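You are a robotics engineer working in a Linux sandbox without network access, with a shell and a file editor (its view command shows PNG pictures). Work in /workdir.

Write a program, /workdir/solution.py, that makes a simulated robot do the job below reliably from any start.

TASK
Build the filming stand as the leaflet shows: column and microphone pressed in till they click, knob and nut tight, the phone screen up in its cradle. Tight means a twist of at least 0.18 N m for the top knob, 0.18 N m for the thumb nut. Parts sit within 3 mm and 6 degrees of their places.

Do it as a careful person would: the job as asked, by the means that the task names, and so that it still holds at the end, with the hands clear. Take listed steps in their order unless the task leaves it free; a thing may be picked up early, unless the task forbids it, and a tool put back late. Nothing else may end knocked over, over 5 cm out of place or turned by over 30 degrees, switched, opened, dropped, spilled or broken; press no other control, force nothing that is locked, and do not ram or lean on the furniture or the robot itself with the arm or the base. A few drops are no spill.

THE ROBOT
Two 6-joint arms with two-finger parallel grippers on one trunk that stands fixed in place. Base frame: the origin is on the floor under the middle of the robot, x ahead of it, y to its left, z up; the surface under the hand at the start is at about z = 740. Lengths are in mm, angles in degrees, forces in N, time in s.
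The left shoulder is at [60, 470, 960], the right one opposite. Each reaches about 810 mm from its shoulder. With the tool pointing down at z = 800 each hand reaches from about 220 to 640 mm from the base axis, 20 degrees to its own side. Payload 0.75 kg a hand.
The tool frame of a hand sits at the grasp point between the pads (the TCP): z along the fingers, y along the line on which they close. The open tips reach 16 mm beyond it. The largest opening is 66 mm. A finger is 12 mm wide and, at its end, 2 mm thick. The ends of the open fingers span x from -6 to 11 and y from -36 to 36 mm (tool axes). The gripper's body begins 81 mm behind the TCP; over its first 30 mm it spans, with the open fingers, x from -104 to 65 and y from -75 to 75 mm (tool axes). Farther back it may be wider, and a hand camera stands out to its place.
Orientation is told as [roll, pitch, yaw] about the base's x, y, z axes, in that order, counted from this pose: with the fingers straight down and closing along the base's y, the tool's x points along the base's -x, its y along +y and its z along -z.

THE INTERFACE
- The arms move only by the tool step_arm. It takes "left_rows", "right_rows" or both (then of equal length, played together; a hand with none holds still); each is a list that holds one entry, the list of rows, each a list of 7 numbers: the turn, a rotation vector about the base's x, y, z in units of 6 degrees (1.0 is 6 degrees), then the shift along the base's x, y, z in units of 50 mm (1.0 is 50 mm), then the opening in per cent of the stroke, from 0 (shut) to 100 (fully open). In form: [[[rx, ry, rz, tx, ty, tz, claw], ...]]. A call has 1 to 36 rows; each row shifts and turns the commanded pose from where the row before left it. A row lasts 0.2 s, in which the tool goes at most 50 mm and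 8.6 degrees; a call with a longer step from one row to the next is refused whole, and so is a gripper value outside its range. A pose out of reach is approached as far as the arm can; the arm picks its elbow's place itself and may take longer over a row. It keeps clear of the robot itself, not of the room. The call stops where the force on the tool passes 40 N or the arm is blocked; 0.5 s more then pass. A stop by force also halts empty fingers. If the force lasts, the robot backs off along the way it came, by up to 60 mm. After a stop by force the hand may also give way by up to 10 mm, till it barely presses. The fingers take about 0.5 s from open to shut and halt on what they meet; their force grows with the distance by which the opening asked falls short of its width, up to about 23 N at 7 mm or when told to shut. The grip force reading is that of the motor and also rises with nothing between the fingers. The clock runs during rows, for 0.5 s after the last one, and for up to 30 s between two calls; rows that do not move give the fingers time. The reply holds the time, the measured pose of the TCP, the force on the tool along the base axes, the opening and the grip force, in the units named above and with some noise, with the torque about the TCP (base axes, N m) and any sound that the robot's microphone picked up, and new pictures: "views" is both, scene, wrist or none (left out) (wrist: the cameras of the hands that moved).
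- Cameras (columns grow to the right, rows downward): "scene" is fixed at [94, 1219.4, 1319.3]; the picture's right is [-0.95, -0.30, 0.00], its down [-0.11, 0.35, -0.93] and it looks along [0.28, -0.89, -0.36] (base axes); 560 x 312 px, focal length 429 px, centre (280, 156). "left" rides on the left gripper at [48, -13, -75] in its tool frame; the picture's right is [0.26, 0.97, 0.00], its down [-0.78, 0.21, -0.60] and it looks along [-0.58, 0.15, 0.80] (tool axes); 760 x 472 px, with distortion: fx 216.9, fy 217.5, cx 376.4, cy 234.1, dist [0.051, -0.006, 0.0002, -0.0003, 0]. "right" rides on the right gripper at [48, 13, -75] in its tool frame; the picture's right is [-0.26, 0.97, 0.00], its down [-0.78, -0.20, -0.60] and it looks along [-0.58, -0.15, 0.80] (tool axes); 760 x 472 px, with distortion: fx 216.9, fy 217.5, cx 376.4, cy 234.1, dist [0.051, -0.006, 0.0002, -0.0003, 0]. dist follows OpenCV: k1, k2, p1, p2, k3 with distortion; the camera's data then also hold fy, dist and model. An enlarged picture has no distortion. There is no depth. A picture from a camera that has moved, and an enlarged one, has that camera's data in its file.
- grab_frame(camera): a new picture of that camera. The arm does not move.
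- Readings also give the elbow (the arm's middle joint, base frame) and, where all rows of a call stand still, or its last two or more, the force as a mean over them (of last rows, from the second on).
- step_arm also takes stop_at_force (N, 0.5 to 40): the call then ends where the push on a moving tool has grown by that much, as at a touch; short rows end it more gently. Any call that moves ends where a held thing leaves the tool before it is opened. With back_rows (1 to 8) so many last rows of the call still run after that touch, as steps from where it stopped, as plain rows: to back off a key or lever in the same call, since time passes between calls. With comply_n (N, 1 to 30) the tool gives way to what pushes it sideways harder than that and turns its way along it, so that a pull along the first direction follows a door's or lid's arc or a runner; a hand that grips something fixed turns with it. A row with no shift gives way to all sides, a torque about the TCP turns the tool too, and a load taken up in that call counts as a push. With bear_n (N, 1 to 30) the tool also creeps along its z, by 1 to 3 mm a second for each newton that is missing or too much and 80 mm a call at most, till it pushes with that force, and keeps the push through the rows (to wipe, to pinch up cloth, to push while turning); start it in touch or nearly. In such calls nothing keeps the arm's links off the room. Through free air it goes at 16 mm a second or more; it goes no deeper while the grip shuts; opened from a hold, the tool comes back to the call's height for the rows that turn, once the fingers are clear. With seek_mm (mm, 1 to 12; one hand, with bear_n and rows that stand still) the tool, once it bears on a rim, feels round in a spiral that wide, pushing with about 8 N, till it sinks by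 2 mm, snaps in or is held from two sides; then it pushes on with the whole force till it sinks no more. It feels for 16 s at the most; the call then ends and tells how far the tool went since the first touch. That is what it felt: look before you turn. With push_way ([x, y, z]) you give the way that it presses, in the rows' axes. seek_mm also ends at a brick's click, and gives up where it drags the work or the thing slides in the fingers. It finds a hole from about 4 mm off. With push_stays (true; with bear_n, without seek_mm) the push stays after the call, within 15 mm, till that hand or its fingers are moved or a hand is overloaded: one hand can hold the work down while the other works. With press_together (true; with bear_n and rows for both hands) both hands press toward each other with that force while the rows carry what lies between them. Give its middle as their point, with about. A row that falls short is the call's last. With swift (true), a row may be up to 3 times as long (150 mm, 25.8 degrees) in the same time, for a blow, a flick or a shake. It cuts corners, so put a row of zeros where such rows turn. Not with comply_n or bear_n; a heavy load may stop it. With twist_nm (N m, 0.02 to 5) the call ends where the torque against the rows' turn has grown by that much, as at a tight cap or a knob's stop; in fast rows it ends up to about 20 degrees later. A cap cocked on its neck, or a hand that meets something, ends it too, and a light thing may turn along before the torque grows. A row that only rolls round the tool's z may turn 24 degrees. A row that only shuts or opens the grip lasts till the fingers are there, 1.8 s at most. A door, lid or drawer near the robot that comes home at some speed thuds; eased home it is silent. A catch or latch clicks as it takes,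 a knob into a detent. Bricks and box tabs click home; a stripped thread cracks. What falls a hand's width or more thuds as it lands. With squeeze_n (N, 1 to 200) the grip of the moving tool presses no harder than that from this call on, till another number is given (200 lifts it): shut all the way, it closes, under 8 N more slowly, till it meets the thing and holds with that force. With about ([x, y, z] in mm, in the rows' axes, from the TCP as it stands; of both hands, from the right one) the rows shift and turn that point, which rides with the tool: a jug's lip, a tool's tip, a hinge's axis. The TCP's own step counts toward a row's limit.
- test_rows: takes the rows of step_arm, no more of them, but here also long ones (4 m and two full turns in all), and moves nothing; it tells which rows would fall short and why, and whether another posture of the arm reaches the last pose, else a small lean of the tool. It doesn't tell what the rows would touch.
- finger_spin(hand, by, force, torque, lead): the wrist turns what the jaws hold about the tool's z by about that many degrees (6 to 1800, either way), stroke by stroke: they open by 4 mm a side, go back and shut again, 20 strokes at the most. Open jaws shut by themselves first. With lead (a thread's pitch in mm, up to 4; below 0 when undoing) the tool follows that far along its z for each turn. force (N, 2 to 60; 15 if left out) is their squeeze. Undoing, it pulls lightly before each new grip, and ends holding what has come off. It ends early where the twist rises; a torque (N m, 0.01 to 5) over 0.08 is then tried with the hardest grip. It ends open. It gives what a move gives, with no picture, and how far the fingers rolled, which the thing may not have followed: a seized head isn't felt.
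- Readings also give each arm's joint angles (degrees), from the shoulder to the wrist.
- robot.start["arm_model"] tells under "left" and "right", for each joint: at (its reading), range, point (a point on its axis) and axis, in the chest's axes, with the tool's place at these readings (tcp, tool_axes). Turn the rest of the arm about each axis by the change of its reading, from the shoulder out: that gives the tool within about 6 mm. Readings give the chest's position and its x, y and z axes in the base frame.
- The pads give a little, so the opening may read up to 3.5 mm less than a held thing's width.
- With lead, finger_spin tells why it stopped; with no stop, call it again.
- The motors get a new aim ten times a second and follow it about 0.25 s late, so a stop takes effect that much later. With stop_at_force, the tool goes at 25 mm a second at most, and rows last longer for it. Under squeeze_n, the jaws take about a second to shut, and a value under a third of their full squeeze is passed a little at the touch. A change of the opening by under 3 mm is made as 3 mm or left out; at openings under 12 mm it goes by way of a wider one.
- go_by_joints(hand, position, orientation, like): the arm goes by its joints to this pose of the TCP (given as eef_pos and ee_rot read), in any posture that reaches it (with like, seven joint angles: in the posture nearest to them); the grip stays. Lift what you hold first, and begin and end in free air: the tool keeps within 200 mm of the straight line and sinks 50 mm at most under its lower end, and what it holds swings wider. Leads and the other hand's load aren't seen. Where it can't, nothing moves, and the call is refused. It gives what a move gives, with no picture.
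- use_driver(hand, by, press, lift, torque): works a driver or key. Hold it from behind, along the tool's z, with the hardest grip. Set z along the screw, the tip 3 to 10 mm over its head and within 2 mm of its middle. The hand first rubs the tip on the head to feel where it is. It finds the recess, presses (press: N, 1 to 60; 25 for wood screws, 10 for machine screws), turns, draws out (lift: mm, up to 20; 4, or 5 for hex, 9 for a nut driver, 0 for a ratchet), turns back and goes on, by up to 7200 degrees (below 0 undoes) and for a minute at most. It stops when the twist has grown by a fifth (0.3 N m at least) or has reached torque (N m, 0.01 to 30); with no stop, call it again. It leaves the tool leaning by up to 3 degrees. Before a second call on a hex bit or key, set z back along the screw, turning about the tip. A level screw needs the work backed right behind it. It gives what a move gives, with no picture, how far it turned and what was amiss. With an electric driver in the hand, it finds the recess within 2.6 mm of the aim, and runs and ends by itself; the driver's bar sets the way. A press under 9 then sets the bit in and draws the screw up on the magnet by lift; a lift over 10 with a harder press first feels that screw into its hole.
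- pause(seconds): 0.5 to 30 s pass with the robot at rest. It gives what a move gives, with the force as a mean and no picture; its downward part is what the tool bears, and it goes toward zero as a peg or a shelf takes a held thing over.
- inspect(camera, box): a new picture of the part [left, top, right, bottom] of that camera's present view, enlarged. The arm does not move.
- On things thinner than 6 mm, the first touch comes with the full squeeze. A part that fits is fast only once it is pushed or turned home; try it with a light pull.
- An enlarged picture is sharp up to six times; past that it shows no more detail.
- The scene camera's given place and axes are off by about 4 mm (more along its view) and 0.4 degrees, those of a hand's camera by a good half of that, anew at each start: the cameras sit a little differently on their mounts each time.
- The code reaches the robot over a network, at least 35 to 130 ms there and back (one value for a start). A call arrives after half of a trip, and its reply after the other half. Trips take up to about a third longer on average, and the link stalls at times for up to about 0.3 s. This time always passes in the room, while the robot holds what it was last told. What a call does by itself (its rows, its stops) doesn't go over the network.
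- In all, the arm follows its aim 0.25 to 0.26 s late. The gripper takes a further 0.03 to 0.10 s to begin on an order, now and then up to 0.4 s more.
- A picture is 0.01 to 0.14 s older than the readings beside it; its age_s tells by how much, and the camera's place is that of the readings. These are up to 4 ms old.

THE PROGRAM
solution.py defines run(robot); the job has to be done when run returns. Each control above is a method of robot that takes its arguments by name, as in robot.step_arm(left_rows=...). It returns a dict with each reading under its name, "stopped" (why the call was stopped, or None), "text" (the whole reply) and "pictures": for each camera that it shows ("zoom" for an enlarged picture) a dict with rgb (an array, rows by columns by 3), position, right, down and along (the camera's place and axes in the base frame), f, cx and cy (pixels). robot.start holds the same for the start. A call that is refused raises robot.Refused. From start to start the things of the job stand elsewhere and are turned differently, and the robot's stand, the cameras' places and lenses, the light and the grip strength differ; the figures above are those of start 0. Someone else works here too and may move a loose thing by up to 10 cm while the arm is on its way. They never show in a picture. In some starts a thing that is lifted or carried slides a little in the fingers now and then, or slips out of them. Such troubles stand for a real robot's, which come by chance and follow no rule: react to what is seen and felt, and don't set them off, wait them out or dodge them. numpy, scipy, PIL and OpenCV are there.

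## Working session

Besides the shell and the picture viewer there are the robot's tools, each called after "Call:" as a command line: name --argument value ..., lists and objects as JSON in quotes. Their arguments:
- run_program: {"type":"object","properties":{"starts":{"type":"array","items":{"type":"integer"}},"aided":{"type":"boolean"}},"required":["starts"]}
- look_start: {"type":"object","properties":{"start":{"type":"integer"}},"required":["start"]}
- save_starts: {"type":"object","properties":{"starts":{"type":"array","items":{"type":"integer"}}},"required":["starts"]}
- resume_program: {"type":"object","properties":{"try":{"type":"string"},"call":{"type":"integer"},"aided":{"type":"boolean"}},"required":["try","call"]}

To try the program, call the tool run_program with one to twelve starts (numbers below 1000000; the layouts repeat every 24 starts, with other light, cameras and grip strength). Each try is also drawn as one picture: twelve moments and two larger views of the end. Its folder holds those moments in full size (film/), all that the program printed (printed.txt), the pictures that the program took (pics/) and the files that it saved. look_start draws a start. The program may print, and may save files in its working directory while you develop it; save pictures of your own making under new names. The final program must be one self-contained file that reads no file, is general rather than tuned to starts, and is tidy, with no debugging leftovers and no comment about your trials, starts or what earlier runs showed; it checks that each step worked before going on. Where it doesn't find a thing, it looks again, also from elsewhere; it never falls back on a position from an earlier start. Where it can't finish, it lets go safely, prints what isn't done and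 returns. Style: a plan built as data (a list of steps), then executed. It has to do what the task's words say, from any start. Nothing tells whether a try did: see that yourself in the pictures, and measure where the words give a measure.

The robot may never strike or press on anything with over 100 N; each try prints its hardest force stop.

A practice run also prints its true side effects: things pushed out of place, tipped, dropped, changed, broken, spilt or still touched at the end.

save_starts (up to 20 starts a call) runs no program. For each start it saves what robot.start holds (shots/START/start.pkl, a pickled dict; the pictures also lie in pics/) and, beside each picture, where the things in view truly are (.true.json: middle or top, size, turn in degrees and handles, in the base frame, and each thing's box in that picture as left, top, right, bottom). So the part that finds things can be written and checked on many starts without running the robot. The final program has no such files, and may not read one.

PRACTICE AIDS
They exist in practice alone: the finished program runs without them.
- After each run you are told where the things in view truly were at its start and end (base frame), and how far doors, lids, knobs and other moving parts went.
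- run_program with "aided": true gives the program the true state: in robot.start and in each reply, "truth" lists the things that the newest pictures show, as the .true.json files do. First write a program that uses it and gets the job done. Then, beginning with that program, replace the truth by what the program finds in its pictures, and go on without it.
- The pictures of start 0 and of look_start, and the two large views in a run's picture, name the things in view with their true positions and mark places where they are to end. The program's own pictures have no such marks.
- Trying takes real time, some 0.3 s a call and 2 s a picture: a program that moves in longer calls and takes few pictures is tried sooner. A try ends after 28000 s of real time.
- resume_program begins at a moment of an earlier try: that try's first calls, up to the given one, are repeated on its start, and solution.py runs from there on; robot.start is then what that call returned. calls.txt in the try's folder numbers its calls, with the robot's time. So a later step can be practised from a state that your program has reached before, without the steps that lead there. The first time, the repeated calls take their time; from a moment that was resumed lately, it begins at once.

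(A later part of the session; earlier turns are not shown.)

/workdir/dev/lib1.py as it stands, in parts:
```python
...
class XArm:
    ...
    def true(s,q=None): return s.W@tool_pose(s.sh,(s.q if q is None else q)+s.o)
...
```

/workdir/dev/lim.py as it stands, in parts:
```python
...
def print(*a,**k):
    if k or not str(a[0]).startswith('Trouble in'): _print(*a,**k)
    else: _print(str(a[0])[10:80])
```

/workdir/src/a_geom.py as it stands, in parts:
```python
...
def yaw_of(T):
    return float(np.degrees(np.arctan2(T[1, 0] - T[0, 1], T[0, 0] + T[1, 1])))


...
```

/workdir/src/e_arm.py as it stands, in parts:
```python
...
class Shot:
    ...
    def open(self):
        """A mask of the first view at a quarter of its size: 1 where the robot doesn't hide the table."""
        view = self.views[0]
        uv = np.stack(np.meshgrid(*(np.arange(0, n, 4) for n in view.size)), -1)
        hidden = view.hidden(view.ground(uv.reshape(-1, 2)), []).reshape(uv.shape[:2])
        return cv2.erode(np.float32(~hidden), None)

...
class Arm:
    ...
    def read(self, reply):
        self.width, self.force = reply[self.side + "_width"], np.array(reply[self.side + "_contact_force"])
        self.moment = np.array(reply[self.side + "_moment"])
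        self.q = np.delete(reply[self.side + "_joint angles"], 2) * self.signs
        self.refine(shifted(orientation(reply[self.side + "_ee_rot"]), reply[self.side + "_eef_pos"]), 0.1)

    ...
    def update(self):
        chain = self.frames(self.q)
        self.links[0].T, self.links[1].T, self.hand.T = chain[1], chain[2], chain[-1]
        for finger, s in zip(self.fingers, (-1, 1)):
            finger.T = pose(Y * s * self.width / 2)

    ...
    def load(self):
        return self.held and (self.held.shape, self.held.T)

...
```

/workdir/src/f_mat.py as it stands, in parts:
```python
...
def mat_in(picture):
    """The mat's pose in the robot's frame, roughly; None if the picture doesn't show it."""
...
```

```bash
cd /workdir && cat > dev/x30.py <<'P'
import sys,pickle,json,glob,os
src=''.join(open(f).read()+'\n\n' for f in sorted(glob.glob('/workdir/src/*.py'))); exec(src)
np.set_printoptions(precision=1,suppress=True,linewidth=200)
for s in sorted(map(int,os.listdir('shots'))):
    st=pickle.load(open(f'shots/{s}/start.pkl','rb'))
    T={}
    for f in glob.glob(f'shots/{s}/pics/*.true.json'):
        L=json.load(open(f)); L=L['things'] if isinstance(L,dict) else L
        T.update({t['name']:t for t in L})
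    m=mat_in(st['pictures']['scene'])
    b=T.get('stand base')
    print(s,s%24,np.array(st['pictures']['scene']['position']),None if m is None else (m[:2,3],round(yaw_of(m),1)), b and m is not None and (m[:2,3]-np.array(b['centre'][:2])-(15,0)), st['left_eef_pos'],st['right_eef_pos'])
P
OMP_NUM_THREADS=1 python3 dev/x30.py
```

```text
0 0 [  94.  1219.4 1319.3] (array([514.5, -29.7]), -0.7) [ -0.5 -34.7] [334.1, 113.0, 1017.1] [313.0, -163.9, 1043.4]
1 1 [ 236.   722.2 1106. ] (array([ 459.6, -142.6]), -0.3) [-5.4  2.4] [286.6, 34.8, 1044.2] [381.0, -387.4, 1068.4]
2 2 [  55.4 1277.9 1122.7] (array([475.6,  36.4]), 0.0) [ 10.6 -18.6] [328.6, 128.2, 1020.8] [352.9, -223.4, 1066.7]
3 3 [ 322.9  871.1 1078.9] (array([416.5, -45.3]), -0.4) [ 1.5 -0.3] [349.2, 46.1, 987.3] [306.6, -321.6, 1051.0]
4 4 [-142.4 1140.5 1372.9] (array([464.6, -51.2]), -1.6) [-0.4 -6.2] [348.8, 50.1, 1017.2] [381.3, -243.7, 1050.9]
5 5 [ 262.2  943.4 1283.6] (array([513.7,  66.4]), 0.0) [-1.3 11.4] [339.2, 96.2, 1030.7] [357.9, -214.3, 1041.7]
6 6 [  14.5  800.2 1179.6] (array([471. ,  -2.9]), 0.1) [ 6.  -7.9] [329.1, 126.9, 1005.8] [312.3, -164.0, 1057.9]
7 7 [  82.7 1141.1 1184.9] (array([519.4, -95.7]), -0.9) [ 4.4 -0.7] [347.4, 54.2, 959.1] [405.0, -370.9, 1057.2]
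8 8 [ 243.2 1198.9 1242.1] (array([528.5,  13.7]), 0.5) [13.5  8.7] [276.3, 84.5, 1069.2] [337.2, -247.0, 1090.5]
9 9 [ 117.6  867.6 1079.9] (array([412.6,   5.9]), -0.3) [-2.4  0.9] [344.8, 73.9, 1036.0] [369.0, -194.5, 984.8]
10 10 [ 157.2  800.9 1117.1] (array([472.6,   5. ]), 0.3) [ 7.6 -0. ] [343.9, 75.7, 1014.2] [339.6, -243.3, 1038.8]
11 11 [-129.  -167.9 2102.9] (array([469.7, -89.6]), -0.3) [4.7 5.4] [351.0, -10.0, 958.0] [428.2, -398.9, 1069.3]
12 12 [ 314.9 1286.4 1322.8] (array([419.5, -15.4]), -0.0) [  4.5 -20.4] [346.4, 64.0, 991.4] [469.9, -363.0, 1022.1]
13 13 [  74.5 1228.2 1206.9] (array([562.5,  -3.5]), -0.9) [-2.5 -8.5] [323.5, 141.5, 1002.8] [324.3, -138.6, 1046.8]
240 0 [ 274.3  909.6 1235.9] (array([511.7,  10.5]), 0.0) [-3.3  5.5] [393.5, 136.6, 959.7] [341.6, -239.7, 996.5]
241 1 [  51.   998.6 1299.8] (array([ 467.7, -147.5]), -0.3) [ 2.7 -2.5] [351.4, -10.5, 958.0] [407.9, -316.3, 1022.3]
244 4 [ 204.6  948.2 1107.3] (array([473.5, -34.9]), 0.1) [ 8.5 10.1] [348.9, 46.3, 978.9] [401.6, -288.1, 1013.1]
300 12 [  83.4  927.2 1126.1] (array([413.3,   6.7]), -0.4) [-1.7  1.7] [338.3, 99.7, 1007.6] [366.0, -200.5, 985.4]
301 13 [ 159.3  834.4 1311.1] (array([566.9,   2. ]), 0.0) [ 1.9 -3. ] [340.1, 91.8, 1001.1] [375.1, -181.8, 1006.7]
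302 14 [ 188.8   77.7 1825.5] (array([ 459.8, -147.5]), 0.3) [-5.2 -2.5] [350.7, -12.3, 957.7] [352.2, -390.3, 1049.8]
303 15 [  32.4  802.8 1151.7] (array([514.7,  53.6]), -0.4) [-0.3 -1.4] [338.0, 100.6, 1023.0] [325.5, -136.6, 1051.3]
304 16 [ -61.3  516.4 1933.9] (array([462.4, -46.4]), -0.2) [-2.6 -1.4] [345.9, 64.4, 958.8] [392.7, -388.0, 1088.8]
305 17 [ 184.8  981.9 1231.9] (array([469.9,  68. ]), 0.4) [ 4.9 13. ] [278.9, 73.6, 1051.9] [377.9, -176.4, 997.1]
306 18 [ 405.7  732.7 1240. ] (array([568.5, -96.5]), 0.3) [ 3.5 -1.5] [351.1, 25.1, 988.0] [348.5, -376.7, 1027.5]
307 19 [ 270.   937.5 1119.7] (array([514.2,  -2.1]), -0.6) [-0.8 -7.1] [275.4, 86.2, 1084.9] [427.1, -274.3, 997.9]
308 20 [ 104.3  877.  1201.1] (array([467.1,  59.8]), 0.4) [2.1 4.8] [346.0, 67.9, 1000.0] [396.9, -202.6, 997.3]
309 21 [  86.9  792.3 1188.5] (array([417.1, -86.5]), 0.4) [2.1 8.5] [286.4, -19.8, 996.7] [299.1, -429.2, 1057.3]
310 22 [ 245.7  821.  1299.5] (array([510.5,  11.2]), 0.2) [-4.5  6.2] [349.7, 36.9, 958.9] [343.4, -239.1, 1090.5]
311 23 [  41.8  819.3 1239.3] (array([520.1, -40.7]), 0.5) [5.1 4.3] [347.6, 54.0, 985.9] [350.2, -227.7, 1076.3]
312 0 [ 184.3  918.9 1141. ] (array([511.3,  -3.5]), -0.4) [-3.7 -8.5] [274.6, 89.4, 1081.8] [366.1, -200.6, 1030.4]
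313 1 [  52.  1004.  1283.8] (array([ 471.6, -146.1]), -0.0) [ 6.6 -1.1] [288.0, 13.1, 1037.5] [342.8, -383.4, 1069.4]
314 2 [  25.8  848.4 1263.5] (array([470.1,  48.3]), -0.1) [ 5.1 -6.7] [339.5, 93.0, 991.3] [375.1, -182.0, 1005.2]
315 3 [  30.8  763.8 1257.7] (array([404.8, -38.2]), -1.1) [-10.2   6.8] [351.4, -1.3, 957.6] [401.2, -324.4, 1042.7]
316 4 [  47.6 1227.3 1321.7] (array([465.9, -80.3]), -0.7) [  0.9 -35.3] [348.3, 51.2, 985.0] [449.0, -306.9, 1016.5]
317 5 [  86.5  923.1 1177. ] (array([509. ,  62.4]), 0.0) [-6.   7.4] [344.8, 71.7, 1008.6] [378.4, -268.1, 1068.1]
318 6 [ 108.2  797.7 1286.4] (array([471.1,   7.5]), 0.3) [6.1 2.5] [282.7, 57.1, 1066.9] [263.5, -115.7, 1083.7]
319 7 [ 151.4  751.8 1280.3] (array([520.1, -95.2]), 0.1) [ 5.1 -0.2] [285.8, 35.8, 1043.1] [349.3, -294.3, 1060.2]
320 8 [ 218.   865.2 1081.1] (array([505. ,  14.5]), -0.5) [-10.    9.5] [281.7, 63.4, 1083.7] [313.8, -162.9, 1089.9]
321 9 [ 179.   843.  1233.7] (array([414.2,  12. ]), -0.3) [-0.8  7. ] [330.0, 125.8, 1016.8] [258.6, -128.9, 1087.7]
322 10 [ 230.2 1142.6 1289.1] (array([460.4,   7.9]), -0.3) [-4.6  2.9] [340.9, 89.2, 1023.9] [353.5, -221.7, 984.1]
323 11 [  57.1  699.4 1156.8] (array([ 472.7, -101.7]), -0.1) [ 7.7 -6.7] [286.6, -21.0, 994.4] [327.6, -331.2, 988.6]
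324 12 [ 257.4  910.4 1311.8] (array([417.,   5.]), 0.3) [ 2. -0.] [346.4, 61.7, 958.9] [441.9, -336.4, 1037.9]
325 13 [ 161.2  909.  1067.9] (array([568.4,  11.8]), -0.2) [3.4 6.8] [322.1, 145.5, 1059.0] [361.1, -209.5, 1054.1]
326 14 [ 124.1 1024.  1430.9] (array([ 470.4, -164.4]), 0.7) [  5.4 -19.4] [286.8, -20.2, 982.8] [325.5, -329.8, 1037.6]
327 15 [  57.5  826.2 1107.1] (array([506.1,  58.1]), -1.0) [-8.9  3.1] [271.0, 101.5, 1072.2] [319.0, -150.5, 1009.9]
328 16 [ 141.7  785.8 1093.2] (array([469.5, -34.9]), -0.1) [ 4.5 10.1] [344.5, 72.7, 1011.1] [365.4, -311.5, 1016.7]
329 17 [ 225.  1023.3 1103.3] (array([460.3,  66.5]), -0.3) [-4.7 11.5] [341.1, 88.5, 997.1] [306.4, -175.7, 1079.2]
330 18 [ 321.9  738.9 1290.7] (array([575.4, -90.8]), 0.7) [10.4  4.2] [349.2, 46.0, 993.8] [184.1, -704.1, 996.6]
331 19 [ 529.8  963.8 1090.5] (array([522.1,  10. ]), 0.5) [7.1 5. ] [283.3, 53.9, 1044.5] [311.5, -166.2, 1077.1]
332 20 [   7.7  867.8 1071.6] (array([472.1,  51.9]), -0.1) [ 7.1 -3.1] [276.3, 85.3, 1050.4] [356.3, -217.5, 1058.8]
333 21 [  75.5  797.8 1157.9] (array([422.1, -90.3]), -0.1) [7.1 4.7] [285.8, -24.9, 958.3] [283.1, -399.2, 996.5]
334 22 [   1.   791.4 1129. ] (array([519. ,  10.1]), -0.0) [4.  5.1] [348.9, 46.5, 1016.4] [362.8, -275.3, 1019.1]
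335 23 [ 130.3  866.  1215.2] (array([522.9, -59.1]), 0.2) [  7.9 -14.1] [278.8, 73.9, 1069.4] [405.9, -305.2, 991.6]
336 0 [ 308.6  908.8 1251.1] (array([519.6,  -0.5]), 0.6) [ 4.6 -5.5] [339.8, 94.3, 1042.2] [353.3, -222.9, 1068.8]
337 1 [ 251.   712.5 1157.7] (array([ 459.4, -143.8]), -0.1) [-5.6  1.2] [351.8, 12.4, 982.1] [328.3, -343.6, 1068.7]
338 2 [ 126.5  875.9 1286.9] (array([467.2,  57. ]), -0.2) [2.2 2. ] [330.4, 123.2, 1035.0] [353.6, -222.1, 1062.6]
339 3 [ 281.4  852.5 1157.9] (array([422.7, -44.4]), -0.3) [7.7 0.6] [346.3, 63.5, 959.0] [413.7, -413.8, 1070.8]
999989 5 [-225.2 -475.5 1281.6] (array([510.5,  55.4]), 0.1) [-4.5  0.4] [277.3, 79.6, 1082.9] [312.0, -166.0, 1089.5]
```

Call:
run_program --starts '[23,323,324,330,334,316,333,999989,321,325,339,312]' --aided true

```text
start 23: the program ran to its end; ended at 2411 s after 1315 calls; force stops 0; side effects: none; picture: runs/036_start23/film.png
truly, at the start (base frame, mm): short spacer middle [394.0, 135.0, 773.0], turned 128.0 degrees; long spacer middle [377.0, -112.0, 783.0], turned 34.0 degrees; lamp yoke middle [674.0, 293.0, 754.0], turned 46.0 degrees; spot lamp middle [625.0, -439.0, 769.0], turned -82.0 degrees; spot lamp middle [627.0, -301.0, 769.0], turned 56.0 degrees; camera boom middle [503.0, 205.0, 774.0], turned 0.0 degrees; thick washer middle [376.0, -248.0, 750.0], turned -161.0 degrees; counterweight middle [548.0, -200.0, 752.0], turned -96.0 degrees; counterweight middle [554.0, -281.0, 752.0], turned -52.0 degrees; phone cradle middle [396.0, 357.0, 753.0], turned -37.0 degrees; phone middle [425.0, -245.0, 762.0], turned -90.0 degrees; square column middle [490.0, -244.0, 759.0], turned 80.0 degrees; top knob middle [525.0, -407.0, 758.0], turned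 -90.0 degrees; thumb nut middle [425.0, -350.0, 754.0], turned -90.0 degrees; microphone middle [458.0, -416.0, 756.0], turned 27.0 degrees; stand base middle [500.0, -45.0, 767.0], turned -90.0 degrees
truly, at the end (base frame, mm): short spacer middle [555.0, -44.0, 822.0], turned 90.0 degrees; long spacer middle [555.0, -44.0, 903.0], turned 89.0 degrees; lamp yoke middle [526.0, -45.0, 857.0], turned -89.0 degrees; spot lamp middle [500.0, 51.0, 864.0], turned -139.0 degrees; spot lamp middle [502.0, -141.0, 864.0], turned 164.0 degrees; camera boom middle [535.0, -44.0, 968.0], turned -91.0 degrees; thick washer middle [555.0, -45.0, 960.0], turned -149.0 degrees; counterweight middle [609.0, -46.0, 962.0], turned -156.0 degrees; counterweight middle [610.0, -45.0, 974.0], turned -79.0 degrees; phone cradle middle [465.0, -42.0, 964.0], turned -92.0 degrees; phone middle [465.0, -41.0, 969.0], turned -92.0 degrees; top knob middle [555.0, -44.0, 977.0], turned 117.0 degrees; thumb nut middle [610.0, -46.0, 988.0], turned -171.0 degrees; microphone middle [555.0, -106.0, 799.0], turned -90.0 degrees
 'fit column': the column doesn't go in
 'fit yoke': the fingers don't get round the yoke
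DONE

start 323: the program ran to its end; ended at 965 s after 479 calls; force stops 0; side effects: rig yoke is still touched; picture: runs/036_start323/film.png
truly, at the start (base frame, mm): short spacer middle [576.0, -79.0, 773.0], turned 37.0 degrees; long spacer middle [606.0, -13.0, 783.0], turned 2.0 degrees; lamp yoke middle [548.0, 167.0, 754.0], turned -90.0 degrees; spot lamp middle [607.0, -359.0, 769.0], turned -146.0 degrees; spot lamp middle [570.0, -479.0, 769.0], turned 162.0 degrees; camera boom middle [453.0, 155.0, 774.0], turned 0.0 degrees; thick washer middle [417.0, -327.0, 750.0], turned 94.0 degrees; counterweight middle [472.0, -389.0, 752.0], turned 90.0 degrees; counterweight middle [475.0, -263.0, 752.0], turned 54.0 degrees; phone cradle middle [334.0, 203.0, 753.0], turned 118.0 degrees; phone middle [375.0, -295.0, 762.0], turned -90.0 degrees; square column middle [404.0, -458.0, 756.0], turned -95.0 degrees; top knob middle [451.0, -482.0, 758.0], turned -105.0 degrees; thumb nut middle [336.0, -424.0, 754.0], turned -77.0 degrees; microphone middle [333.0, -380.0, 756.0], turned 153.0 degrees; stand base middle [450.0, -95.0, 767.0], turned -90.0 degrees
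truly, at the end (base frame, mm): short spacer middle [505.0, -95.0, 822.0], turned -179.0 degrees; long spacer middle [584.0, -93.0, 783.0], turned 0.0 degrees; lamp yoke middle [336.0, 402.0, 1042.0], turned -7.0 degrees; spot lamp middle [607.0, -359.0, 769.0], turned -146.0 degrees; spot lamp middle [570.0, -479.0, 769.0], turned 162.0 degrees; camera boom middle [453.0, 155.0, 774.0], turned 0.0 degrees; thick washer middle [417.0, -327.0, 750.0], turned 94.0 degrees; counterweight middle [472.0, -389.0, 752.0], turned 90.0 degrees; counterweight middle [475.0, -263.0, 752.0], turned 54.0 degrees; phone cradle middle [334.0, 203.0, 753.0], turned 118.0 degrees; phone middle [375.0, -295.0, 762.0], turned -90.0 degrees; square column middle [505.0, -95.0, 869.0], turned -179.0 degrees; top knob middle [451.0, -482.0, 758.0], turned -105.0 degrees; thumb nut middle [336.0, -424.0, 754.0], turned -77.0 degrees; microphone middle [505.0, -157.0, 799.0], turned -90.0 degrees
 'fit column': the right arm was stopped (stopped in row 7 (right hand
 'fit yoke': the yoke has slipped
 'fit yoke': the yoke doesn't show clearly over its seat
 'fit yoke': no hand can bring the yoke to its place
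 'fit yoke': no hand can bring the yoke to its place
 'fit yoke': no hand can bring the yoke to its place
 'fit yoke': no hand can bring the yoke to its place
GAVE UP 'fit yoke' failed again and again

start 324: the program ran to its end; ended at 596 s after 256 calls; force stops 0; side effects: none; picture: runs/036_start324/film.png
truly, at the start (base frame, mm): short spacer middle [527.0, 15.0, 773.0], turned -155.0 degrees; long spacer middle [524.0, 194.0, 783.0], turned -49.0 degrees; lamp yoke middle [571.0, 345.0, 754.0], turned -177.0 degrees; spot lamp middle [464.0, -219.0, 769.0], turned -27.0 degrees; spot lamp middle [553.0, -379.0, 769.0], turned -165.0 degrees; camera boom middle [403.0, 255.0, 774.0], turned 0.0 degrees; thick washer middle [425.0, -295.0, 750.0], turned -90.0 degrees; counterweight middle [425.0, -150.0, 752.0], turned -90.0 degrees; counterweight middle [274.0, -323.0, 752.0], turned 109.0 degrees; phone cradle middle [333.0, 391.0, 753.0], turned -92.0 degrees; phone middle [325.0, -195.0, 762.0], turned -90.0 degrees; square column middle [518.0, -313.0, 759.0], turned -90.0 degrees; top knob middle [456.0, -370.0, 758.0], turned -172.0 degrees; thumb nut middle [364.0, -382.0, 754.0], turned 76.0 degrees; microphone middle [639.0, -268.0, 750.0], turned -77.0 degrees; stand base middle [400.0, 5.0, 767.0], turned -90.0 degrees
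truly, at the end (base frame, mm): short spacer middle [527.0, 15.0, 773.0], turned -155.0 degrees; long spacer middle [524.0, 194.0, 783.0], turned -49.0 degrees; lamp yoke middle [571.0, 345.0, 754.0], turned -177.0 degrees; spot lamp middle [464.0, -219.0, 769.0], turned -27.0 degrees; spot lamp middle [553.0, -379.0, 769.0], turned -165.0 degrees; camera boom middle [403.0, 255.0, 774.0], turned 0.0 degrees; thick washer middle [425.0, -295.0, 750.0], turned -90.0 degrees; counterweight middle [425.0, -150.0, 752.0], turned -90.0 degrees; counterweight middle [274.0, -323.0, 752.0], turned 109.0 degrees; phone cradle middle [333.0, 391.0, 753.0], turned -92.0 degrees; phone middle [325.0, -195.0, 762.0], turned -90.0 degrees; square column middle [455.0, 5.0, 869.0], turned -88.0 degrees; top knob middle [456.0, -370.0, 758.0], turned -172.0 degrees; thumb nut middle [364.0, -382.0, 754.0], turned 76.0 degrees; microphone middle [639.0, -268.0, 750.0], turned -77.0 degrees
 'fit microphone': no hand can bring the microphone to its place
 'fit microphone': no hand can bring the microphone to its place
 'fit microphone': no hand can bring the microphone to its place
 'fit microphone': no hand can bring the microphone to its place
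 'fit microphone': no hand can bring the microphone to its place
 'fit microphone': no hand can bring the microphone to its place
GAVE UP 'fit microphone' failed again and again

start 330: the program ran to its end; ended at 2385 s after 1290 calls; force stops 0; side effects: none; picture: runs/036_start330/film.png
truly, at the start (base frame, mm): short spacer middle [491.0, 121.0, 773.0], turned 171.0 degrees; long spacer middle [485.0, 28.0, 783.0], turned -42.0 degrees; lamp yoke middle [648.0, 167.0, 754.0], turned -90.0 degrees; spot lamp middle [579.0, -457.0, 769.0], turned -76.0 degrees; spot lamp middle [705.0, -366.0, 769.0], turned 2.0 degrees; camera boom middle [553.0, 155.0, 774.0], turned 0.0 degrees; thick washer middle [564.0, -367.0, 750.0], turned -118.0 degrees; counterweight middle [643.0, -365.0, 752.0], turned 5.0 degrees; counterweight middle [673.0, -449.0, 752.0], turned -71.0 degrees; phone cradle middle [444.0, 213.0, 753.0], turned 1.0 degrees; phone middle [474.0, -296.0, 762.0], turned -91.0 degrees; square column middle [515.0, -305.0, 775.0], turned 179.0 degrees; top knob middle [444.0, -486.0, 758.0], turned -134.0 degrees; thumb nut middle [548.0, -252.0, 754.0], turned 101.0 degrees; microphone middle [524.0, -453.0, 756.0], turned -75.0 degrees; stand base middle [550.0, -95.0, 767.0], turned -90.0 degrees
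truly, at the end (base frame, mm): short spacer middle [606.0, -92.0, 822.0], turned 90.0 degrees; long spacer middle [606.0, -92.0, 903.0], turned -91.0 degrees; lamp yoke middle [577.0, -92.0, 857.0], turned -90.0 degrees; spot lamp middle [552.0, 3.0, 864.0], turned -134.0 degrees; spot lamp middle [552.0, -188.0, 864.0], turned 99.0 degrees; camera boom middle [586.0, -92.0, 968.0], turned -91.0 degrees; thick washer middle [606.0, -93.0, 961.0], turned -8.0 degrees; counterweight middle [660.0, -94.0, 962.0], turned 53.0 degrees; counterweight middle [661.0, -94.0, 974.0], turned -110.0 degrees; phone cradle middle [515.0, -90.0, 964.0], turned 89.0 degrees; phone middle [516.0, -89.0, 969.0], turned -91.0 degrees; square column middle [606.0, -92.0, 869.0], turned 1.0 degrees; top knob middle [606.0, -92.0, 977.0], turned 124.0 degrees; thumb nut middle [661.0, -94.0, 988.0], turned -7.0 degrees; microphone middle [606.0, -154.0, 799.0], turned -123.0 degrees
 'fit washer': the washer is not between the fingers
DONE

start 334: the program ran to its end; ended at 2381 s after 1284 calls; force stops 0; side effects: none; picture: runs/036_start334/film.png
truly, at the start (base frame, mm): short spacer middle [347.0, 48.0, 771.0], turned -109.0 degrees; long spacer middle [379.0, 157.0, 783.0], turned 158.0 degrees; lamp yoke middle [598.0, 267.0, 754.0], turned -90.0 degrees; spot lamp middle [615.0, -226.0, 769.0], turned 124.0 degrees; spot lamp middle [626.0, -375.0, 769.0], turned -152.0 degrees; camera boom middle [503.0, 255.0, 774.0], turned 0.0 degrees; thick washer middle [495.0, -371.0, 750.0], turned -83.0 degrees; counterweight middle [499.0, -174.0, 752.0], turned 2.0 degrees; counterweight middle [495.0, -242.0, 752.0], turned 106.0 degrees; phone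 cradle middle [415.0, 320.0, 753.0], turned -90.0 degrees; phone middle [425.0, -195.0, 762.0], turned -90.0 degrees; square column middle [657.0, -142.0, 759.0], turned -97.0 degrees; top knob middle [553.0, -380.0, 758.0], turned 123.0 degrees; thumb nut middle [401.0, -308.0, 754.0], turned 167.0 degrees; microphone middle [566.0, -296.0, 756.0], turned -161.0 degrees; stand base middle [500.0, 5.0, 767.0], turned -90.0 degrees
truly, at the end (base frame, mm): short spacer middle [555.0, 5.0, 822.0], turned -89.0 degrees; long spacer middle [555.0, 5.0, 903.0], turned 180.0 degrees; lamp yoke middle [526.0, 5.0, 857.0], turned -90.0 degrees; spot lamp middle [501.0, -91.0, 864.0], turned 170.0 degrees; spot lamp middle [501.0, 100.0, 864.0], turned 28.0 degrees; camera boom middle [535.0, 5.0, 968.0], turned -91.0 degrees; thick washer middle [555.0, 5.0, 961.0], turned -6.0 degrees; counterweight middle [610.0, 4.0, 974.0], turned -107.0 degrees; counterweight middle [610.0, 4.0, 962.0], turned 37.0 degrees; phone cradle middle [465.0, 6.0, 964.0], turned -91.0 degrees; phone middle [464.0, 6.0, 969.0], turned -91.0 degrees; square column middle [555.0, 5.0, 869.0], turned -179.0 degrees; top knob middle [555.0, 5.0, 977.0], turned 10.0 degrees; thumb nut middle [610.0, 4.0, 988.0], turned 98.0 degrees; microphone middle [554.0, -57.0, 799.0], turned -107.0 degrees
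 'fit short spacer': the right arm can't reach that far
 'fit weight': the right arm was stopped (stopped in row 7 (right hand
DONE

start 316: the program ran to its end; ended at 2292 s after 1198 calls; force stops 0; side effects: none; picture: runs/036_start316/film.png
truly, at the start (base frame, mm): short spacer middle [334.0, 139.0, 773.0], turned 156.0 degrees; long spacer middle [443.0, 343.0, 783.0], turned -41.0 degrees; lamp yoke middle [585.0, 303.0, 754.0], turned 57.0 degrees; spot lamp middle [584.0, -289.0, 769.0], turned 24.0 degrees; spot lamp middle [534.0, -433.0, 769.0], turned 117.0 degrees; camera boom middle [453.0, 205.0, 774.0], turned 0.0 degrees; thick washer middle [514.0, -342.0, 750.0], turned -3.0 degrees; counterweight middle [518.0, -203.0, 752.0], turned 8.0 degrees; counterweight middle [512.0, -290.0, 752.0], turned -93.0 degrees; phone cradle middle [331.0, 285.0, 753.0], turned 104.0 degrees; phone middle [375.0, -245.0, 762.0], turned -90.0 degrees; square column middle [598.0, -371.0, 758.0], turned -36.0 degrees; top knob middle [452.0, -377.0, 758.0], turned -141.0 degrees; thumb nut middle [448.0, -208.0, 754.0], turned -92.0 degrees; microphone middle [281.0, -398.0, 750.0], turned 18.0 degrees; stand base middle [450.0, -45.0, 767.0], turned -90.0 degrees
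truly, at the end (base frame, mm): short spacer middle [509.0, -38.0, 822.0], turned -178.0 degrees; long spacer middle [509.0, -39.0, 903.0], turned 2.0 degrees; lamp yoke middle [481.0, -40.0, 857.0], turned -87.0 degrees; spot lamp middle [460.0, -136.0, 864.0], turned 32.0 degrees; spot lamp middle [452.0, 55.0, 864.0], turned 30.0 degrees; camera boom middle [489.0, -39.0, 968.0], turned -88.0 degrees; thick washer middle [509.0, -39.0, 960.0], turned 113.0 degrees; counterweight middle [564.0, -37.0, 974.0], turned -20.0 degrees; counterweight middle [564.0, -37.0, 962.0], turned -150.0 degrees; phone cradle middle [419.0, -41.0, 964.0], turned -88.0 degrees; phone middle [420.0, -42.0, 969.0], turned -88.0 degrees; top knob middle [509.0, -39.0, 977.0], turned 93.0 degrees; thumb nut middle [564.0, -37.0, 988.0], turned 163.0 degrees; microphone middle [512.0, -100.0, 799.0], turned 63.0 degrees
 'fit boom': the right arm was stopped (stopped in row 6 (right hand):
 'tighten nut': the stand gives way as the nut is turned
DONE

start 333: the program ran to its end; ended at 2045 s after 1147 calls; force stops 0; side effects: none; picture: runs/036_start333/film.png
truly, at the start (base frame, mm): short spacer middle [295.0, 91.0, 773.0], turned -141.0 degrees; long spacer middle [523.0, -60.0, 783.0], turned 75.0 degrees; lamp yoke middle [508.0, 208.0, 754.0], turned -85.0 degrees; spot lamp middle [367.0, -482.0, 769.0], turned -75.0 degrees; spot lamp middle [394.0, -348.0, 769.0], turned 90.0 degrees; camera boom middle [403.0, 155.0, 774.0], turned 0.0 degrees; thick washer middle [273.0, -399.0, 750.0], turned -70.0 degrees; counterweight middle [496.0, -484.0, 752.0], turned -9.0 degrees; counterweight middle [408.0, -287.0, 752.0], turned 51.0 degrees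; phone cradle middle [307.0, 229.0, 753.0], turned -108.0 degrees; phone middle [325.0, -295.0, 762.0], turned -90.0 degrees; square column middle [515.0, -363.0, 759.0], turned -132.0 degrees; top knob middle [425.0, -457.0, 758.0], turned -90.0 degrees; thumb nut middle [284.0, -489.0, 754.0], turned -19.0 degrees; microphone middle [413.0, -403.0, 756.0], turned 152.0 degrees; stand base middle [400.0, -95.0, 767.0], turned -90.0 degrees
truly, at the end (base frame, mm): short spacer middle [453.0, -94.0, 822.0], turned -179.0 degrees; long spacer middle [453.0, -95.0, 903.0], turned 90.0 degrees; lamp yoke middle [424.0, -95.0, 857.0], turned -89.0 degrees; spot lamp middle [398.0, 1.0, 864.0], turned -62.0 degrees; spot lamp middle [400.0, -191.0, 864.0], turned 88.0 degrees; camera boom middle [433.0, -94.0, 968.0], turned -91.0 degrees; thick washer middle [454.0, -94.0, 961.0], turned 68.0 degrees; counterweight middle [508.0, -95.0, 974.0], turned -137.0 degrees; counterweight middle [508.0, -94.0, 962.0], turned -64.0 degrees; phone cradle middle [363.0, -93.0, 964.0], turned 89.0 degrees; phone middle [363.0, -93.0, 969.0], turned -91.0 degrees; square column middle [453.0, -94.0, 869.0], turned -88.0 degrees; top knob middle [453.0, -94.0, 977.0], turned 23.0 degrees; thumb nut middle [508.0, -95.0, 988.0], turned -137.0 degrees; microphone middle [453.0, -156.0, 799.0], turned -62.0 degrees
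 'tighten knob': the right arm can't reach that far
DONE

start 999989: the program ran to its end; ended at 2138 s after 1114 calls; force stops 0; side effects: none; picture: runs/036_start999989/film.png
truly, at the start (base frame, mm): short spacer middle [374.0, 70.0, 773.0], turned 76.0 degrees; long spacer middle [366.0, -52.0, 783.0], turned -90.0 degrees; lamp yoke middle [579.0, 403.0, 754.0], turned 89.0 degrees; spot lamp middle [601.0, -178.0, 769.0], turned 124.0 degrees; spot lamp middle [533.0, -265.0, 769.0], turned -65.0 degrees; camera boom middle [503.0, 305.0, 774.0], turned 0.0 degrees; thick washer middle [637.0, -327.0, 750.0], turned 88.0 degrees; counterweight middle [525.0, -100.0, 752.0], turned -90.0 degrees; counterweight middle [525.0, -175.0, 752.0], turned -90.0 degrees; phone cradle middle [371.0, 224.0, 753.0], turned 93.0 degrees; phone middle [425.0, -145.0, 762.0], turned -90.0 degrees; square column middle [665.0, -161.0, 757.0], turned 17.0 degrees; top knob middle [384.0, -257.0, 758.0], turned 94.0 degrees; thumb nut middle [374.0, -334.0, 754.0], turned -124.0 degrees; microphone middle [476.0, -296.0, 756.0], turned -76.0 degrees; stand base middle [500.0, 55.0, 767.0], turned -90.0 degrees
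truly, at the end (base frame, mm): short spacer middle [556.0, 57.0, 822.0], turned 92.0 degrees; long spacer middle [556.0, 57.0, 903.0], turned 2.0 degrees; lamp yoke middle [527.0, 56.0, 857.0], turned -89.0 degrees; spot lamp middle [504.0, -40.0, 864.0], turned -145.0 degrees; spot lamp middle [500.0, 151.0, 864.0], turned -168.0 degrees; camera boom middle [536.0, 56.0, 968.0], turned -89.0 degrees; thick washer middle [556.0, 56.0, 961.0], turned 76.0 degrees; counterweight middle [611.0, 58.0, 962.0], turned -141.0 degrees; counterweight middle [611.0, 58.0, 974.0], turned -163.0 degrees; phone cradle middle [466.0, 55.0, 964.0], turned -90.0 degrees; phone middle [467.0, 56.0, 969.0], turned -90.0 degrees; square column middle [556.0, 57.0, 869.0], turned 92.0 degrees; top knob middle [556.0, 57.0, 977.0], turned -96.0 degrees; thumb nut middle [611.0, 57.0, 988.0], turned 168.0 degrees; microphone middle [556.0, -5.0, 799.0], turned 170.0 degrees
DONE

start 321: the program ran to its end; ended at 1865 s after 1045 calls; force stops 0; side effects: none; picture: runs/036_start321/film.png
truly, at the start (base frame, mm): short spacer middle [394.0, 295.0, 773.0], turned 92.0 degrees; long spacer middle [543.0, -47.0, 783.0], turned -83.0 degrees; lamp yoke middle [556.0, 329.0, 754.0], turned 14.0 degrees; spot lamp middle [557.0, -316.0, 769.0], turned 83.0 degrees; spot lamp middle [545.0, -390.0, 769.0], turned -153.0 degrees; camera boom middle [555.0, 134.0, 774.0], turned 173.0 degrees; thick washer middle [497.0, -305.0, 750.0], turned 141.0 degrees; counterweight middle [425.0, -150.0, 752.0], turned -90.0 degrees; counterweight middle [413.0, -223.0, 752.0], turned 165.0 degrees; phone cradle middle [315.0, 320.0, 753.0], turned -90.0 degrees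; phone middle [325.0, -195.0, 762.0], turned -90.0 degrees; square column middle [560.0, -179.0, 758.0], turned 5.0 degrees; top knob middle [463.0, -358.0, 758.0], turned 165.0 degrees; thumb nut middle [356.0, -327.0, 754.0], turned -10.0 degrees; microphone middle [426.0, -280.0, 756.0], turned -24.0 degrees; stand base middle [400.0, 5.0, 767.0], turned -90.0 degrees
truly, at the end (base frame, mm): short spacer middle [454.0, 5.0, 822.0], turned -180.0 degrees; long spacer middle [454.0, 5.0, 903.0], turned -90.0 degrees; lamp yoke middle [425.0, 5.0, 857.0], turned -90.0 degrees; spot lamp middle [401.0, -91.0, 864.0], turned -97.0 degrees; spot lamp middle [400.0, 100.0, 864.0], turned 127.0 degrees; camera boom middle [434.0, 5.0, 968.0], turned -91.0 degrees; thick washer middle [454.0, 5.0, 961.0], turned -161.0 degrees; counterweight middle [509.0, 4.0, 974.0], turned -162.0 degrees; counterweight middle [509.0, 4.0, 962.0], turned 36.0 degrees; phone cradle middle [364.0, 6.0, 964.0], turned 90.0 degrees; phone middle [364.0, 6.0, 969.0], turned -90.0 degrees; top knob middle [454.0, 5.0, 977.0], turned 42.0 degrees; thumb nut middle [509.0, 4.0, 988.0], turned 67.0 degrees; microphone middle [454.0, -57.0, 799.0], turned -74.0 degrees
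DONE

start 325: the program ran to its end; ended at 2981 s after 1537 calls; force stops 0; side effects: none; picture: runs/036_start325/film.png
truly, at the start (base frame, mm): short spacer middle [465.0, 205.0, 773.0], turned -90.0 degrees; long spacer middle [425.0, -55.0, 783.0], turned -7.0 degrees; lamp yoke middle [668.0, 258.0, 754.0], turned 90.0 degrees; spot lamp middle [701.0, -217.0, 769.0], turned 152.0 degrees; spot lamp middle [654.0, -368.0, 769.0], turned 119.0 degrees; camera boom middle [553.0, 255.0, 774.0], turned 0.0 degrees; thick washer middle [575.0, -295.0, 750.0], turned -90.0 degrees; counterweight middle [579.0, -163.0, 752.0], turned -127.0 degrees; counterweight middle [575.0, -225.0, 752.0], turned -90.0 degrees; phone cradle middle [443.0, 411.0, 753.0], turned 117.0 degrees; phone middle [475.0, -195.0, 762.0], turned -90.0 degrees; square column middle [440.0, -370.0, 756.0], turned -54.0 degrees; top knob middle [630.0, -280.0, 758.0], turned -82.0 degrees; thumb nut middle [439.0, -293.0, 754.0], turned 67.0 degrees; microphone middle [518.0, -293.0, 756.0], turned 11.0 degrees; stand base middle [550.0, 5.0, 767.0], turned -90.0 degrees
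truly, at the end (base frame, mm): short spacer middle [601.0, 6.0, 822.0], turned -88.0 degrees; long spacer middle [601.0, 5.0, 903.0], turned 92.0 degrees; lamp yoke middle [572.0, 4.0, 857.0], turned -89.0 degrees; spot lamp middle [545.0, 99.0, 864.0], turned -40.0 degrees; spot lamp middle [550.0, -92.0, 864.0], turned -120.0 degrees; camera boom middle [580.0, 5.0, 968.0], turned -89.0 degrees; thick washer middle [600.0, 5.0, 960.0], turned -119.0 degrees; counterweight middle [655.0, 7.0, 974.0], turned 148.0 degrees; counterweight middle [655.0, 7.0, 962.0], turned -175.0 degrees; phone cradle middle [510.0, 3.0, 964.0], turned 90.0 degrees; phone middle [510.0, 4.0, 969.0], turned -90.0 degrees; square column middle [601.0, 5.0, 869.0], turned -178.0 degrees; top knob middle [601.0, 5.0, 977.0], turned -133.0 degrees; thumb nut middle [655.0, 7.0, 988.0], turned 132.0 degrees; microphone middle [602.0, -57.0, 799.0], turned -133.0 degrees
 'fit short spacer': the short spacer is not where it was
 'fit yoke': the yoke is not where it was
 'fit phone': the phone doesn't show clearly over its seat
 'fit phone': there is no room to set the phone down
DONE

start 339: the program ran to its end; ended at 2294 s after 1295 calls; force stops 0; side effects: none; picture: runs/036_start339/film.png
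truly, at the start (base frame, mm): short spacer middle [313.0, 120.0, 773.0], turned 174.0 degrees; long spacer middle [534.0, -27.0, 783.0], turned -154.0 degrees; lamp yoke middle [498.0, 217.0, 754.0], turned -90.0 degrees; spot lamp middle [533.0, -435.0, 769.0], turned 173.0 degrees; spot lamp middle [305.0, -352.0, 769.0], turned 61.0 degrees; camera boom middle [402.0, 278.0, 774.0], turned -4.0 degrees; thick washer middle [428.0, -299.0, 750.0], turned 9.0 degrees; counterweight middle [548.0, -267.0, 752.0], turned -99.0 degrees; counterweight middle [272.0, -437.0, 752.0], turned -43.0 degrees; phone cradle middle [315.0, 270.0, 753.0], turned -90.0 degrees; phone middle [325.0, -245.0, 762.0], turned -90.0 degrees; square column middle [482.0, -239.0, 759.0], turned 106.0 degrees; top knob middle [451.0, -425.0, 758.0], turned -31.0 degrees; thumb nut middle [374.0, -391.0, 754.0], turned -71.0 degrees; microphone middle [564.0, -340.0, 753.0], turned 95.0 degrees; stand base middle [400.0, -45.0, 767.0], turned -90.0 degrees
truly, at the end (base frame, mm): short spacer middle [455.0, -47.0, 822.0], turned 178.0 degrees; long spacer middle [455.0, -46.0, 903.0], turned 178.0 degrees; lamp yoke middle [426.0, -45.0, 857.0], turned -93.0 degrees; spot lamp middle [397.0, -140.0, 864.0], turned -177.0 degrees; spot lamp middle [406.0, 52.0, 864.0], turned -41.0 degrees; camera boom middle [435.0, -46.0, 968.0], turned -93.0 degrees; thick washer middle [455.0, -46.0, 961.0], turned 151.0 degrees; counterweight middle [510.0, -49.0, 974.0], turned -138.0 degrees; counterweight middle [510.0, -50.0, 962.0], turned 106.0 degrees; phone cradle middle [365.0, -42.0, 964.0], turned -92.0 degrees; phone middle [365.0, -42.0, 969.0], turned -92.0 degrees; square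 column middle [455.0, -46.0, 869.0], turned 179.0 degrees; top knob middle [455.0, -46.0, 977.0], turned 170.0 degrees; thumb nut middle [510.0, -49.0, 988.0], turned 4.0 degrees; microphone middle [454.0, -108.0, 799.0], turned -16.0 degrees
 'fit microphone': the microphone is not where it was
 'fit cradle': the cradle doesn't show clearly over its seat
 'fit cradle': there is no room to set the cradle down
 'fit phone': the phone doesn't show clearly over its seat
 'fit phone': there is no room to set the phone down
DONE

start 312: the program ran to its end; ended at 2634 s after 1451 calls; force stops 0; side effects: none; picture: runs/036_start312/film.png
truly, at the start (base frame, mm): short spacer middle [423.0, 122.0, 773.0], turned -163.0 degrees; long spacer middle [383.0, 22.0, 783.0], turned -8.0 degrees; lamp yoke middle [625.0, 328.0, 754.0], turned 90.0 degrees; spot lamp middle [634.0, -249.0, 769.0], turned -109.0 degrees; spot lamp middle [630.0, -358.0, 769.0], turned -91.0 degrees; camera boom middle [503.0, 255.0, 774.0], turned 0.0 degrees; thick washer middle [544.0, -369.0, 750.0], turned 93.0 degrees; counterweight middle [503.0, -154.0, 752.0], turned 10.0 degrees; counterweight middle [551.0, -256.0, 752.0], turned -65.0 degrees; phone cradle middle [381.0, 343.0, 753.0], turned 91.0 degrees; phone middle [425.0, -195.0, 762.0], turned -90.0 degrees; square column middle [567.0, -157.0, 759.0], turned -122.0 degrees; top knob middle [488.0, -359.0, 758.0], turned -180.0 degrees; thumb nut middle [395.0, -282.0, 754.0], turned 101.0 degrees; microphone middle [499.0, -300.0, 756.0], turned -12.0 degrees; stand base middle [500.0, 5.0, 767.0], turned -90.0 degrees
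truly, at the end (base frame, mm): short spacer middle [552.0, 6.0, 822.0], turned -89.0 degrees; long spacer middle [552.0, 6.0, 903.0], turned 0.0 degrees; lamp yoke middle [523.0, 5.0, 857.0], turned -88.0 degrees; spot lamp middle [496.0, 100.0, 864.0], turned 24.0 degrees; spot lamp middle [501.0, -91.0, 864.0], turned -89.0 degrees; camera boom middle [532.0, 6.0, 968.0], turned -89.0 degrees; thick washer middle [552.0, 6.0, 961.0], turned 17.0 degrees; counterweight middle [607.0, 6.0, 974.0], turned -68.0 degrees; counterweight middle [607.0, 6.0, 962.0], turned -84.0 degrees; phone cradle middle [462.0, 5.0, 964.0], turned -89.0 degrees; phone middle [462.0, 5.0, 969.0], turned -89.0 degrees; square column middle [552.0, 6.0, 869.0], turned -178.0 degrees; top knob middle [552.0, 6.0, 977.0], turned 69.0 degrees; thumb nut middle [607.0, 6.0, 988.0], turned 26.0 degrees; microphone middle [552.0, -56.0, 799.0], turned 174.0 degrees
 'fit phone': the phone doesn't show clearly over its seat
 'fit phone': the right arm was stopped (stopped in row 22 (right hand
 'fit phone': the phone didn't stay where it was set down
 'fit phone': the phone doesn't go in
DONE
```

```bash
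cd /workdir; cat lg.sh; for s in 323 324; do echo "== $s"; grep -n -E "TROUBLE|choose|ASIDE|stock_up" runs/036_start$s/log.txt | cut -c1-260; done
```

```text
#!/bin/bash
# usage: lg.sh RUN_startS [from call] [to call] [exclude regex]
grep -v "stock_up\|^  File\|^    \S\|^     *[~^]\|Traceback" /workdir/runs/$1/log.txt | awk -v a=${2:-0} -v b=${3:-99999} '$1+0>=a && $1+0<=b' | grep -Ev "${4:-zzzz}" | tr -s ' ' | sed 's/\[ /[/g; s/ \]/]/g' | cut -c1-${W:-190}
== 323
2:  34    56 seek stock_up 0 leafl[192 111   0] base[-15   0   0] yoke[112 262   0] boom[-12 270   0] cradl[-131  298    0] phone[ -90 -200   12] colum[ 100 -165    0] colum[ -81 -469   10] lamp[ 143 -264    1] lamp[ 106 -384    1] long [141  82   0] short[112
6:  34    56 ASIDE short spacer 4.00 inf [-120.  120.    0.]
14:  52   109 ASIDE long spacer 40.02 inf [120.   0.   0.]
20:  62   130 TROUBLE the right arm was stopped (stopped in row 7 (right hand): the held thing left the tool; the commanded pose is now the measured one)
22:  97   189 seek stock_up 0 leafl[191 111   0] base[-15   0   0] yoke[112 262   0] boom[-12 270   1] cradl[-131  298    0] phone[ -90 -200   11] colum[ 100 -165    1] colum[ -81 -469   10] lamp[ 143 -264    0] lamp[ 106 -384    1] long [136  43   1] short[-1
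24:  97   189 ASIDE long spacer 30.26 inf [120.   0.   0.]
31: 115   241 choose ===== column [ -81. -469.   10.] r1u az164 c17 | r90u az-0 c3 [ 0.  0. 78.] True
70: 179   347 choose ===== microphone [-164. -268.    6.] r20^ az-180 c29 | r65u az90 c0 [ 0. -0. 56.] True
101: 229   421 choose ===== short spacer [-119.  121.    0.] r60u az14 c20 | r60u az90 c4 [ 0.  0. 30.] True
131: 272   496 choose ===== yoke [112. 262.   0.] l55u az-90 c23 | l55u az-89 c5 [ 0. 40.  9.] True
138: 285   526 TROUBLE the yoke has slipped
140: 320   586 seek stock_up 0 leafl[192 111   0] base[-15   1   0] colum[40  1 15] micro[ 40 -61  16] short[41  1 48] boom[-12 269  -1] cradl[-131  301   -2] phone[ -90 -200   11] colum[ 100 -165    0] lamp[ 143 -264    0] lamp[ 106 -384    1] long [119   3  
143: 321   586 choose ===== yoke [-123.  523.  297.] l6u az-14 c0 | l55u az-89 c43 [-0. 40.  7.] True
146: 326   614 TROUBLE the yoke doesn't show clearly over its seat
148: 363   679 seek stock_up 0 leafl[191 111   0] base[-15   1   0] colum[40  0 14] micro[ 40 -62  16] short[41  1 48] boom[-12 269  -1] cradl[-131  298   -1] phone[ -90 -200   11] colum[ 100 -165    0] lamp[ 143 -264    0] lamp[ 106 -384    1] long [119   3  
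151: 364   679 choose ===== yoke [-128.  523.  298.] l6u az-17 c0 | l60u az-89 c80 [ 0. 38. 10.] True
153: 366   705 TROUBLE no hand can bring the yoke to its place
155: 401   772 seek stock_up 0 leafl[191 111   0] base[-14   1   0] colum[41  1 14] micro[ 41 -61  16] short[41  1 48] boom[-12 269  -1] cradl[-131  302   -3] phone[ -90 -200   11] colum[ 100 -165    0] lamp[ 106 -384    1] lamp[ 143 -264    1] long [118   3  
158: 402   772 TROUBLE no hand can bring the yoke to its place
160: 436   852 seek stock_up 0 leafl[191 111   0] base[-15   0   0] colum[40  0 14] micro[ 40 -62  16] short[41  1 48] boom[-12 257   3] cradl[-131  300   -2] phone[ -90 -200   11] colum[ 100 -165    1] lamp[ 143 -264    0] lamp[ 106 -385    1] long [120   3  
163: 437   852 TROUBLE no hand can bring the yoke to its place
165: 472   934 seek stock_up 0 leafl[191 111   0] base[-15   0   0] colum[41  0 14] micro[ 40 -62  16] short[41  1 48] boom[-12 267  -1] cradl[-131  299   -1] phone[ -90 -200   12] colum[ 100 -165    0] lamp[ 143 -264    1] lamp[ 106 -384    0] long [118   2  
168: 473   934 TROUBLE no hand can bring the yoke to its place
169: 473   934 TROUBLE 'fit yoke' failed again and again
170: 476   961 TROUBLE there is no room to set the yoke down
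== 324
2:  34    61 seek stock_up 0 leafl[251 -38   0] base[-15   0   0] yoke[157 311   0] boom[-12 270   0] cradl[-82 386   0] phone[ -90 -200   12] colum[ 100 -165    0] colum[ 102 -210   16] lamp[  50 -224    0] lamp[ 138 -384    1] long [110 188   0] short[112  1
6:  34    61 choose ===== column [ 102. -210.   16.] r12^ az78 c0 | r80u az90 c0 [ 0.  0. 95.] True
34:  83   167 TROUBLE no hand can bring the microphone to its place
36: 118   234 seek stock_up 0 leafl[251 -38   0] base[-15   0   0] colum[40  0 14] yoke[157 311   0] boom[-12 270   0] cradl[-82 385   0] phone[ -90 -200   11] colum[ 101 -165    0] lamp[  50 -224    0] lamp[ 139 -385    0] long [110 189   0] short[113  10   0
38: 118   234 TROUBLE no hand can bring the microphone to its place
40: 152   316 seek stock_up 0 leafl[251 -38   0] base[-15   0   0] colum[40  0 14] yoke[156 311   1] boom[-12 270   0] cradl[-82 386   0] phone[ -90 -200   11] colum[ 101 -165    0] lamp[ 140 -385    0] lamp[  50 -224    0] long [109 189   0] short[113  10   0
42: 152   316 TROUBLE no hand can bring the microphone to its place
44: 186   398 seek stock_up 0 leafl[251 -38   0] base[-15   0   0] colum[40  0 14] yoke[157 311   0] boom[-12 270   0] cradl[-82 386   0] phone[ -90 -200   11] colum[ 101 -165    0] lamp[  50 -224    0] lamp[ 139 -385    0] long [110 189   0] short[113  10   0
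46: 186   398 TROUBLE no hand can bring the microphone to its place
48: 220   481 seek stock_up 0 leafl[251 -38   0] base[-15   0   0] colum[40  0 14] yoke[157 311   0] boom[-12 270   0] cradl[-82 386   0] phone[ -90 -200   11] colum[ 101 -165    0] lamp[  50 -224    0] lamp[ 139 -384    0] long [109 188   0] short[113  10   0
50: 220   481 TROUBLE no hand can bring the microphone to its place
52: 254   564 seek stock_up 0 leafl[251 -38   0] base[-15   0   0] colum[40  0 14] yoke[156 311   1] boom[-12 270   0] cradl[-82 386   0] phone[ -90 -200   11] colum[ 101 -165    0] lamp[ 139 -385    0] lamp[  50 -224    0] long [109 189   0] short[113  10  -1
54: 254   564 TROUBLE no hand can bring the microphone to its place
55: 254   564 TROUBLE 'fit microphone' failed again and again
```

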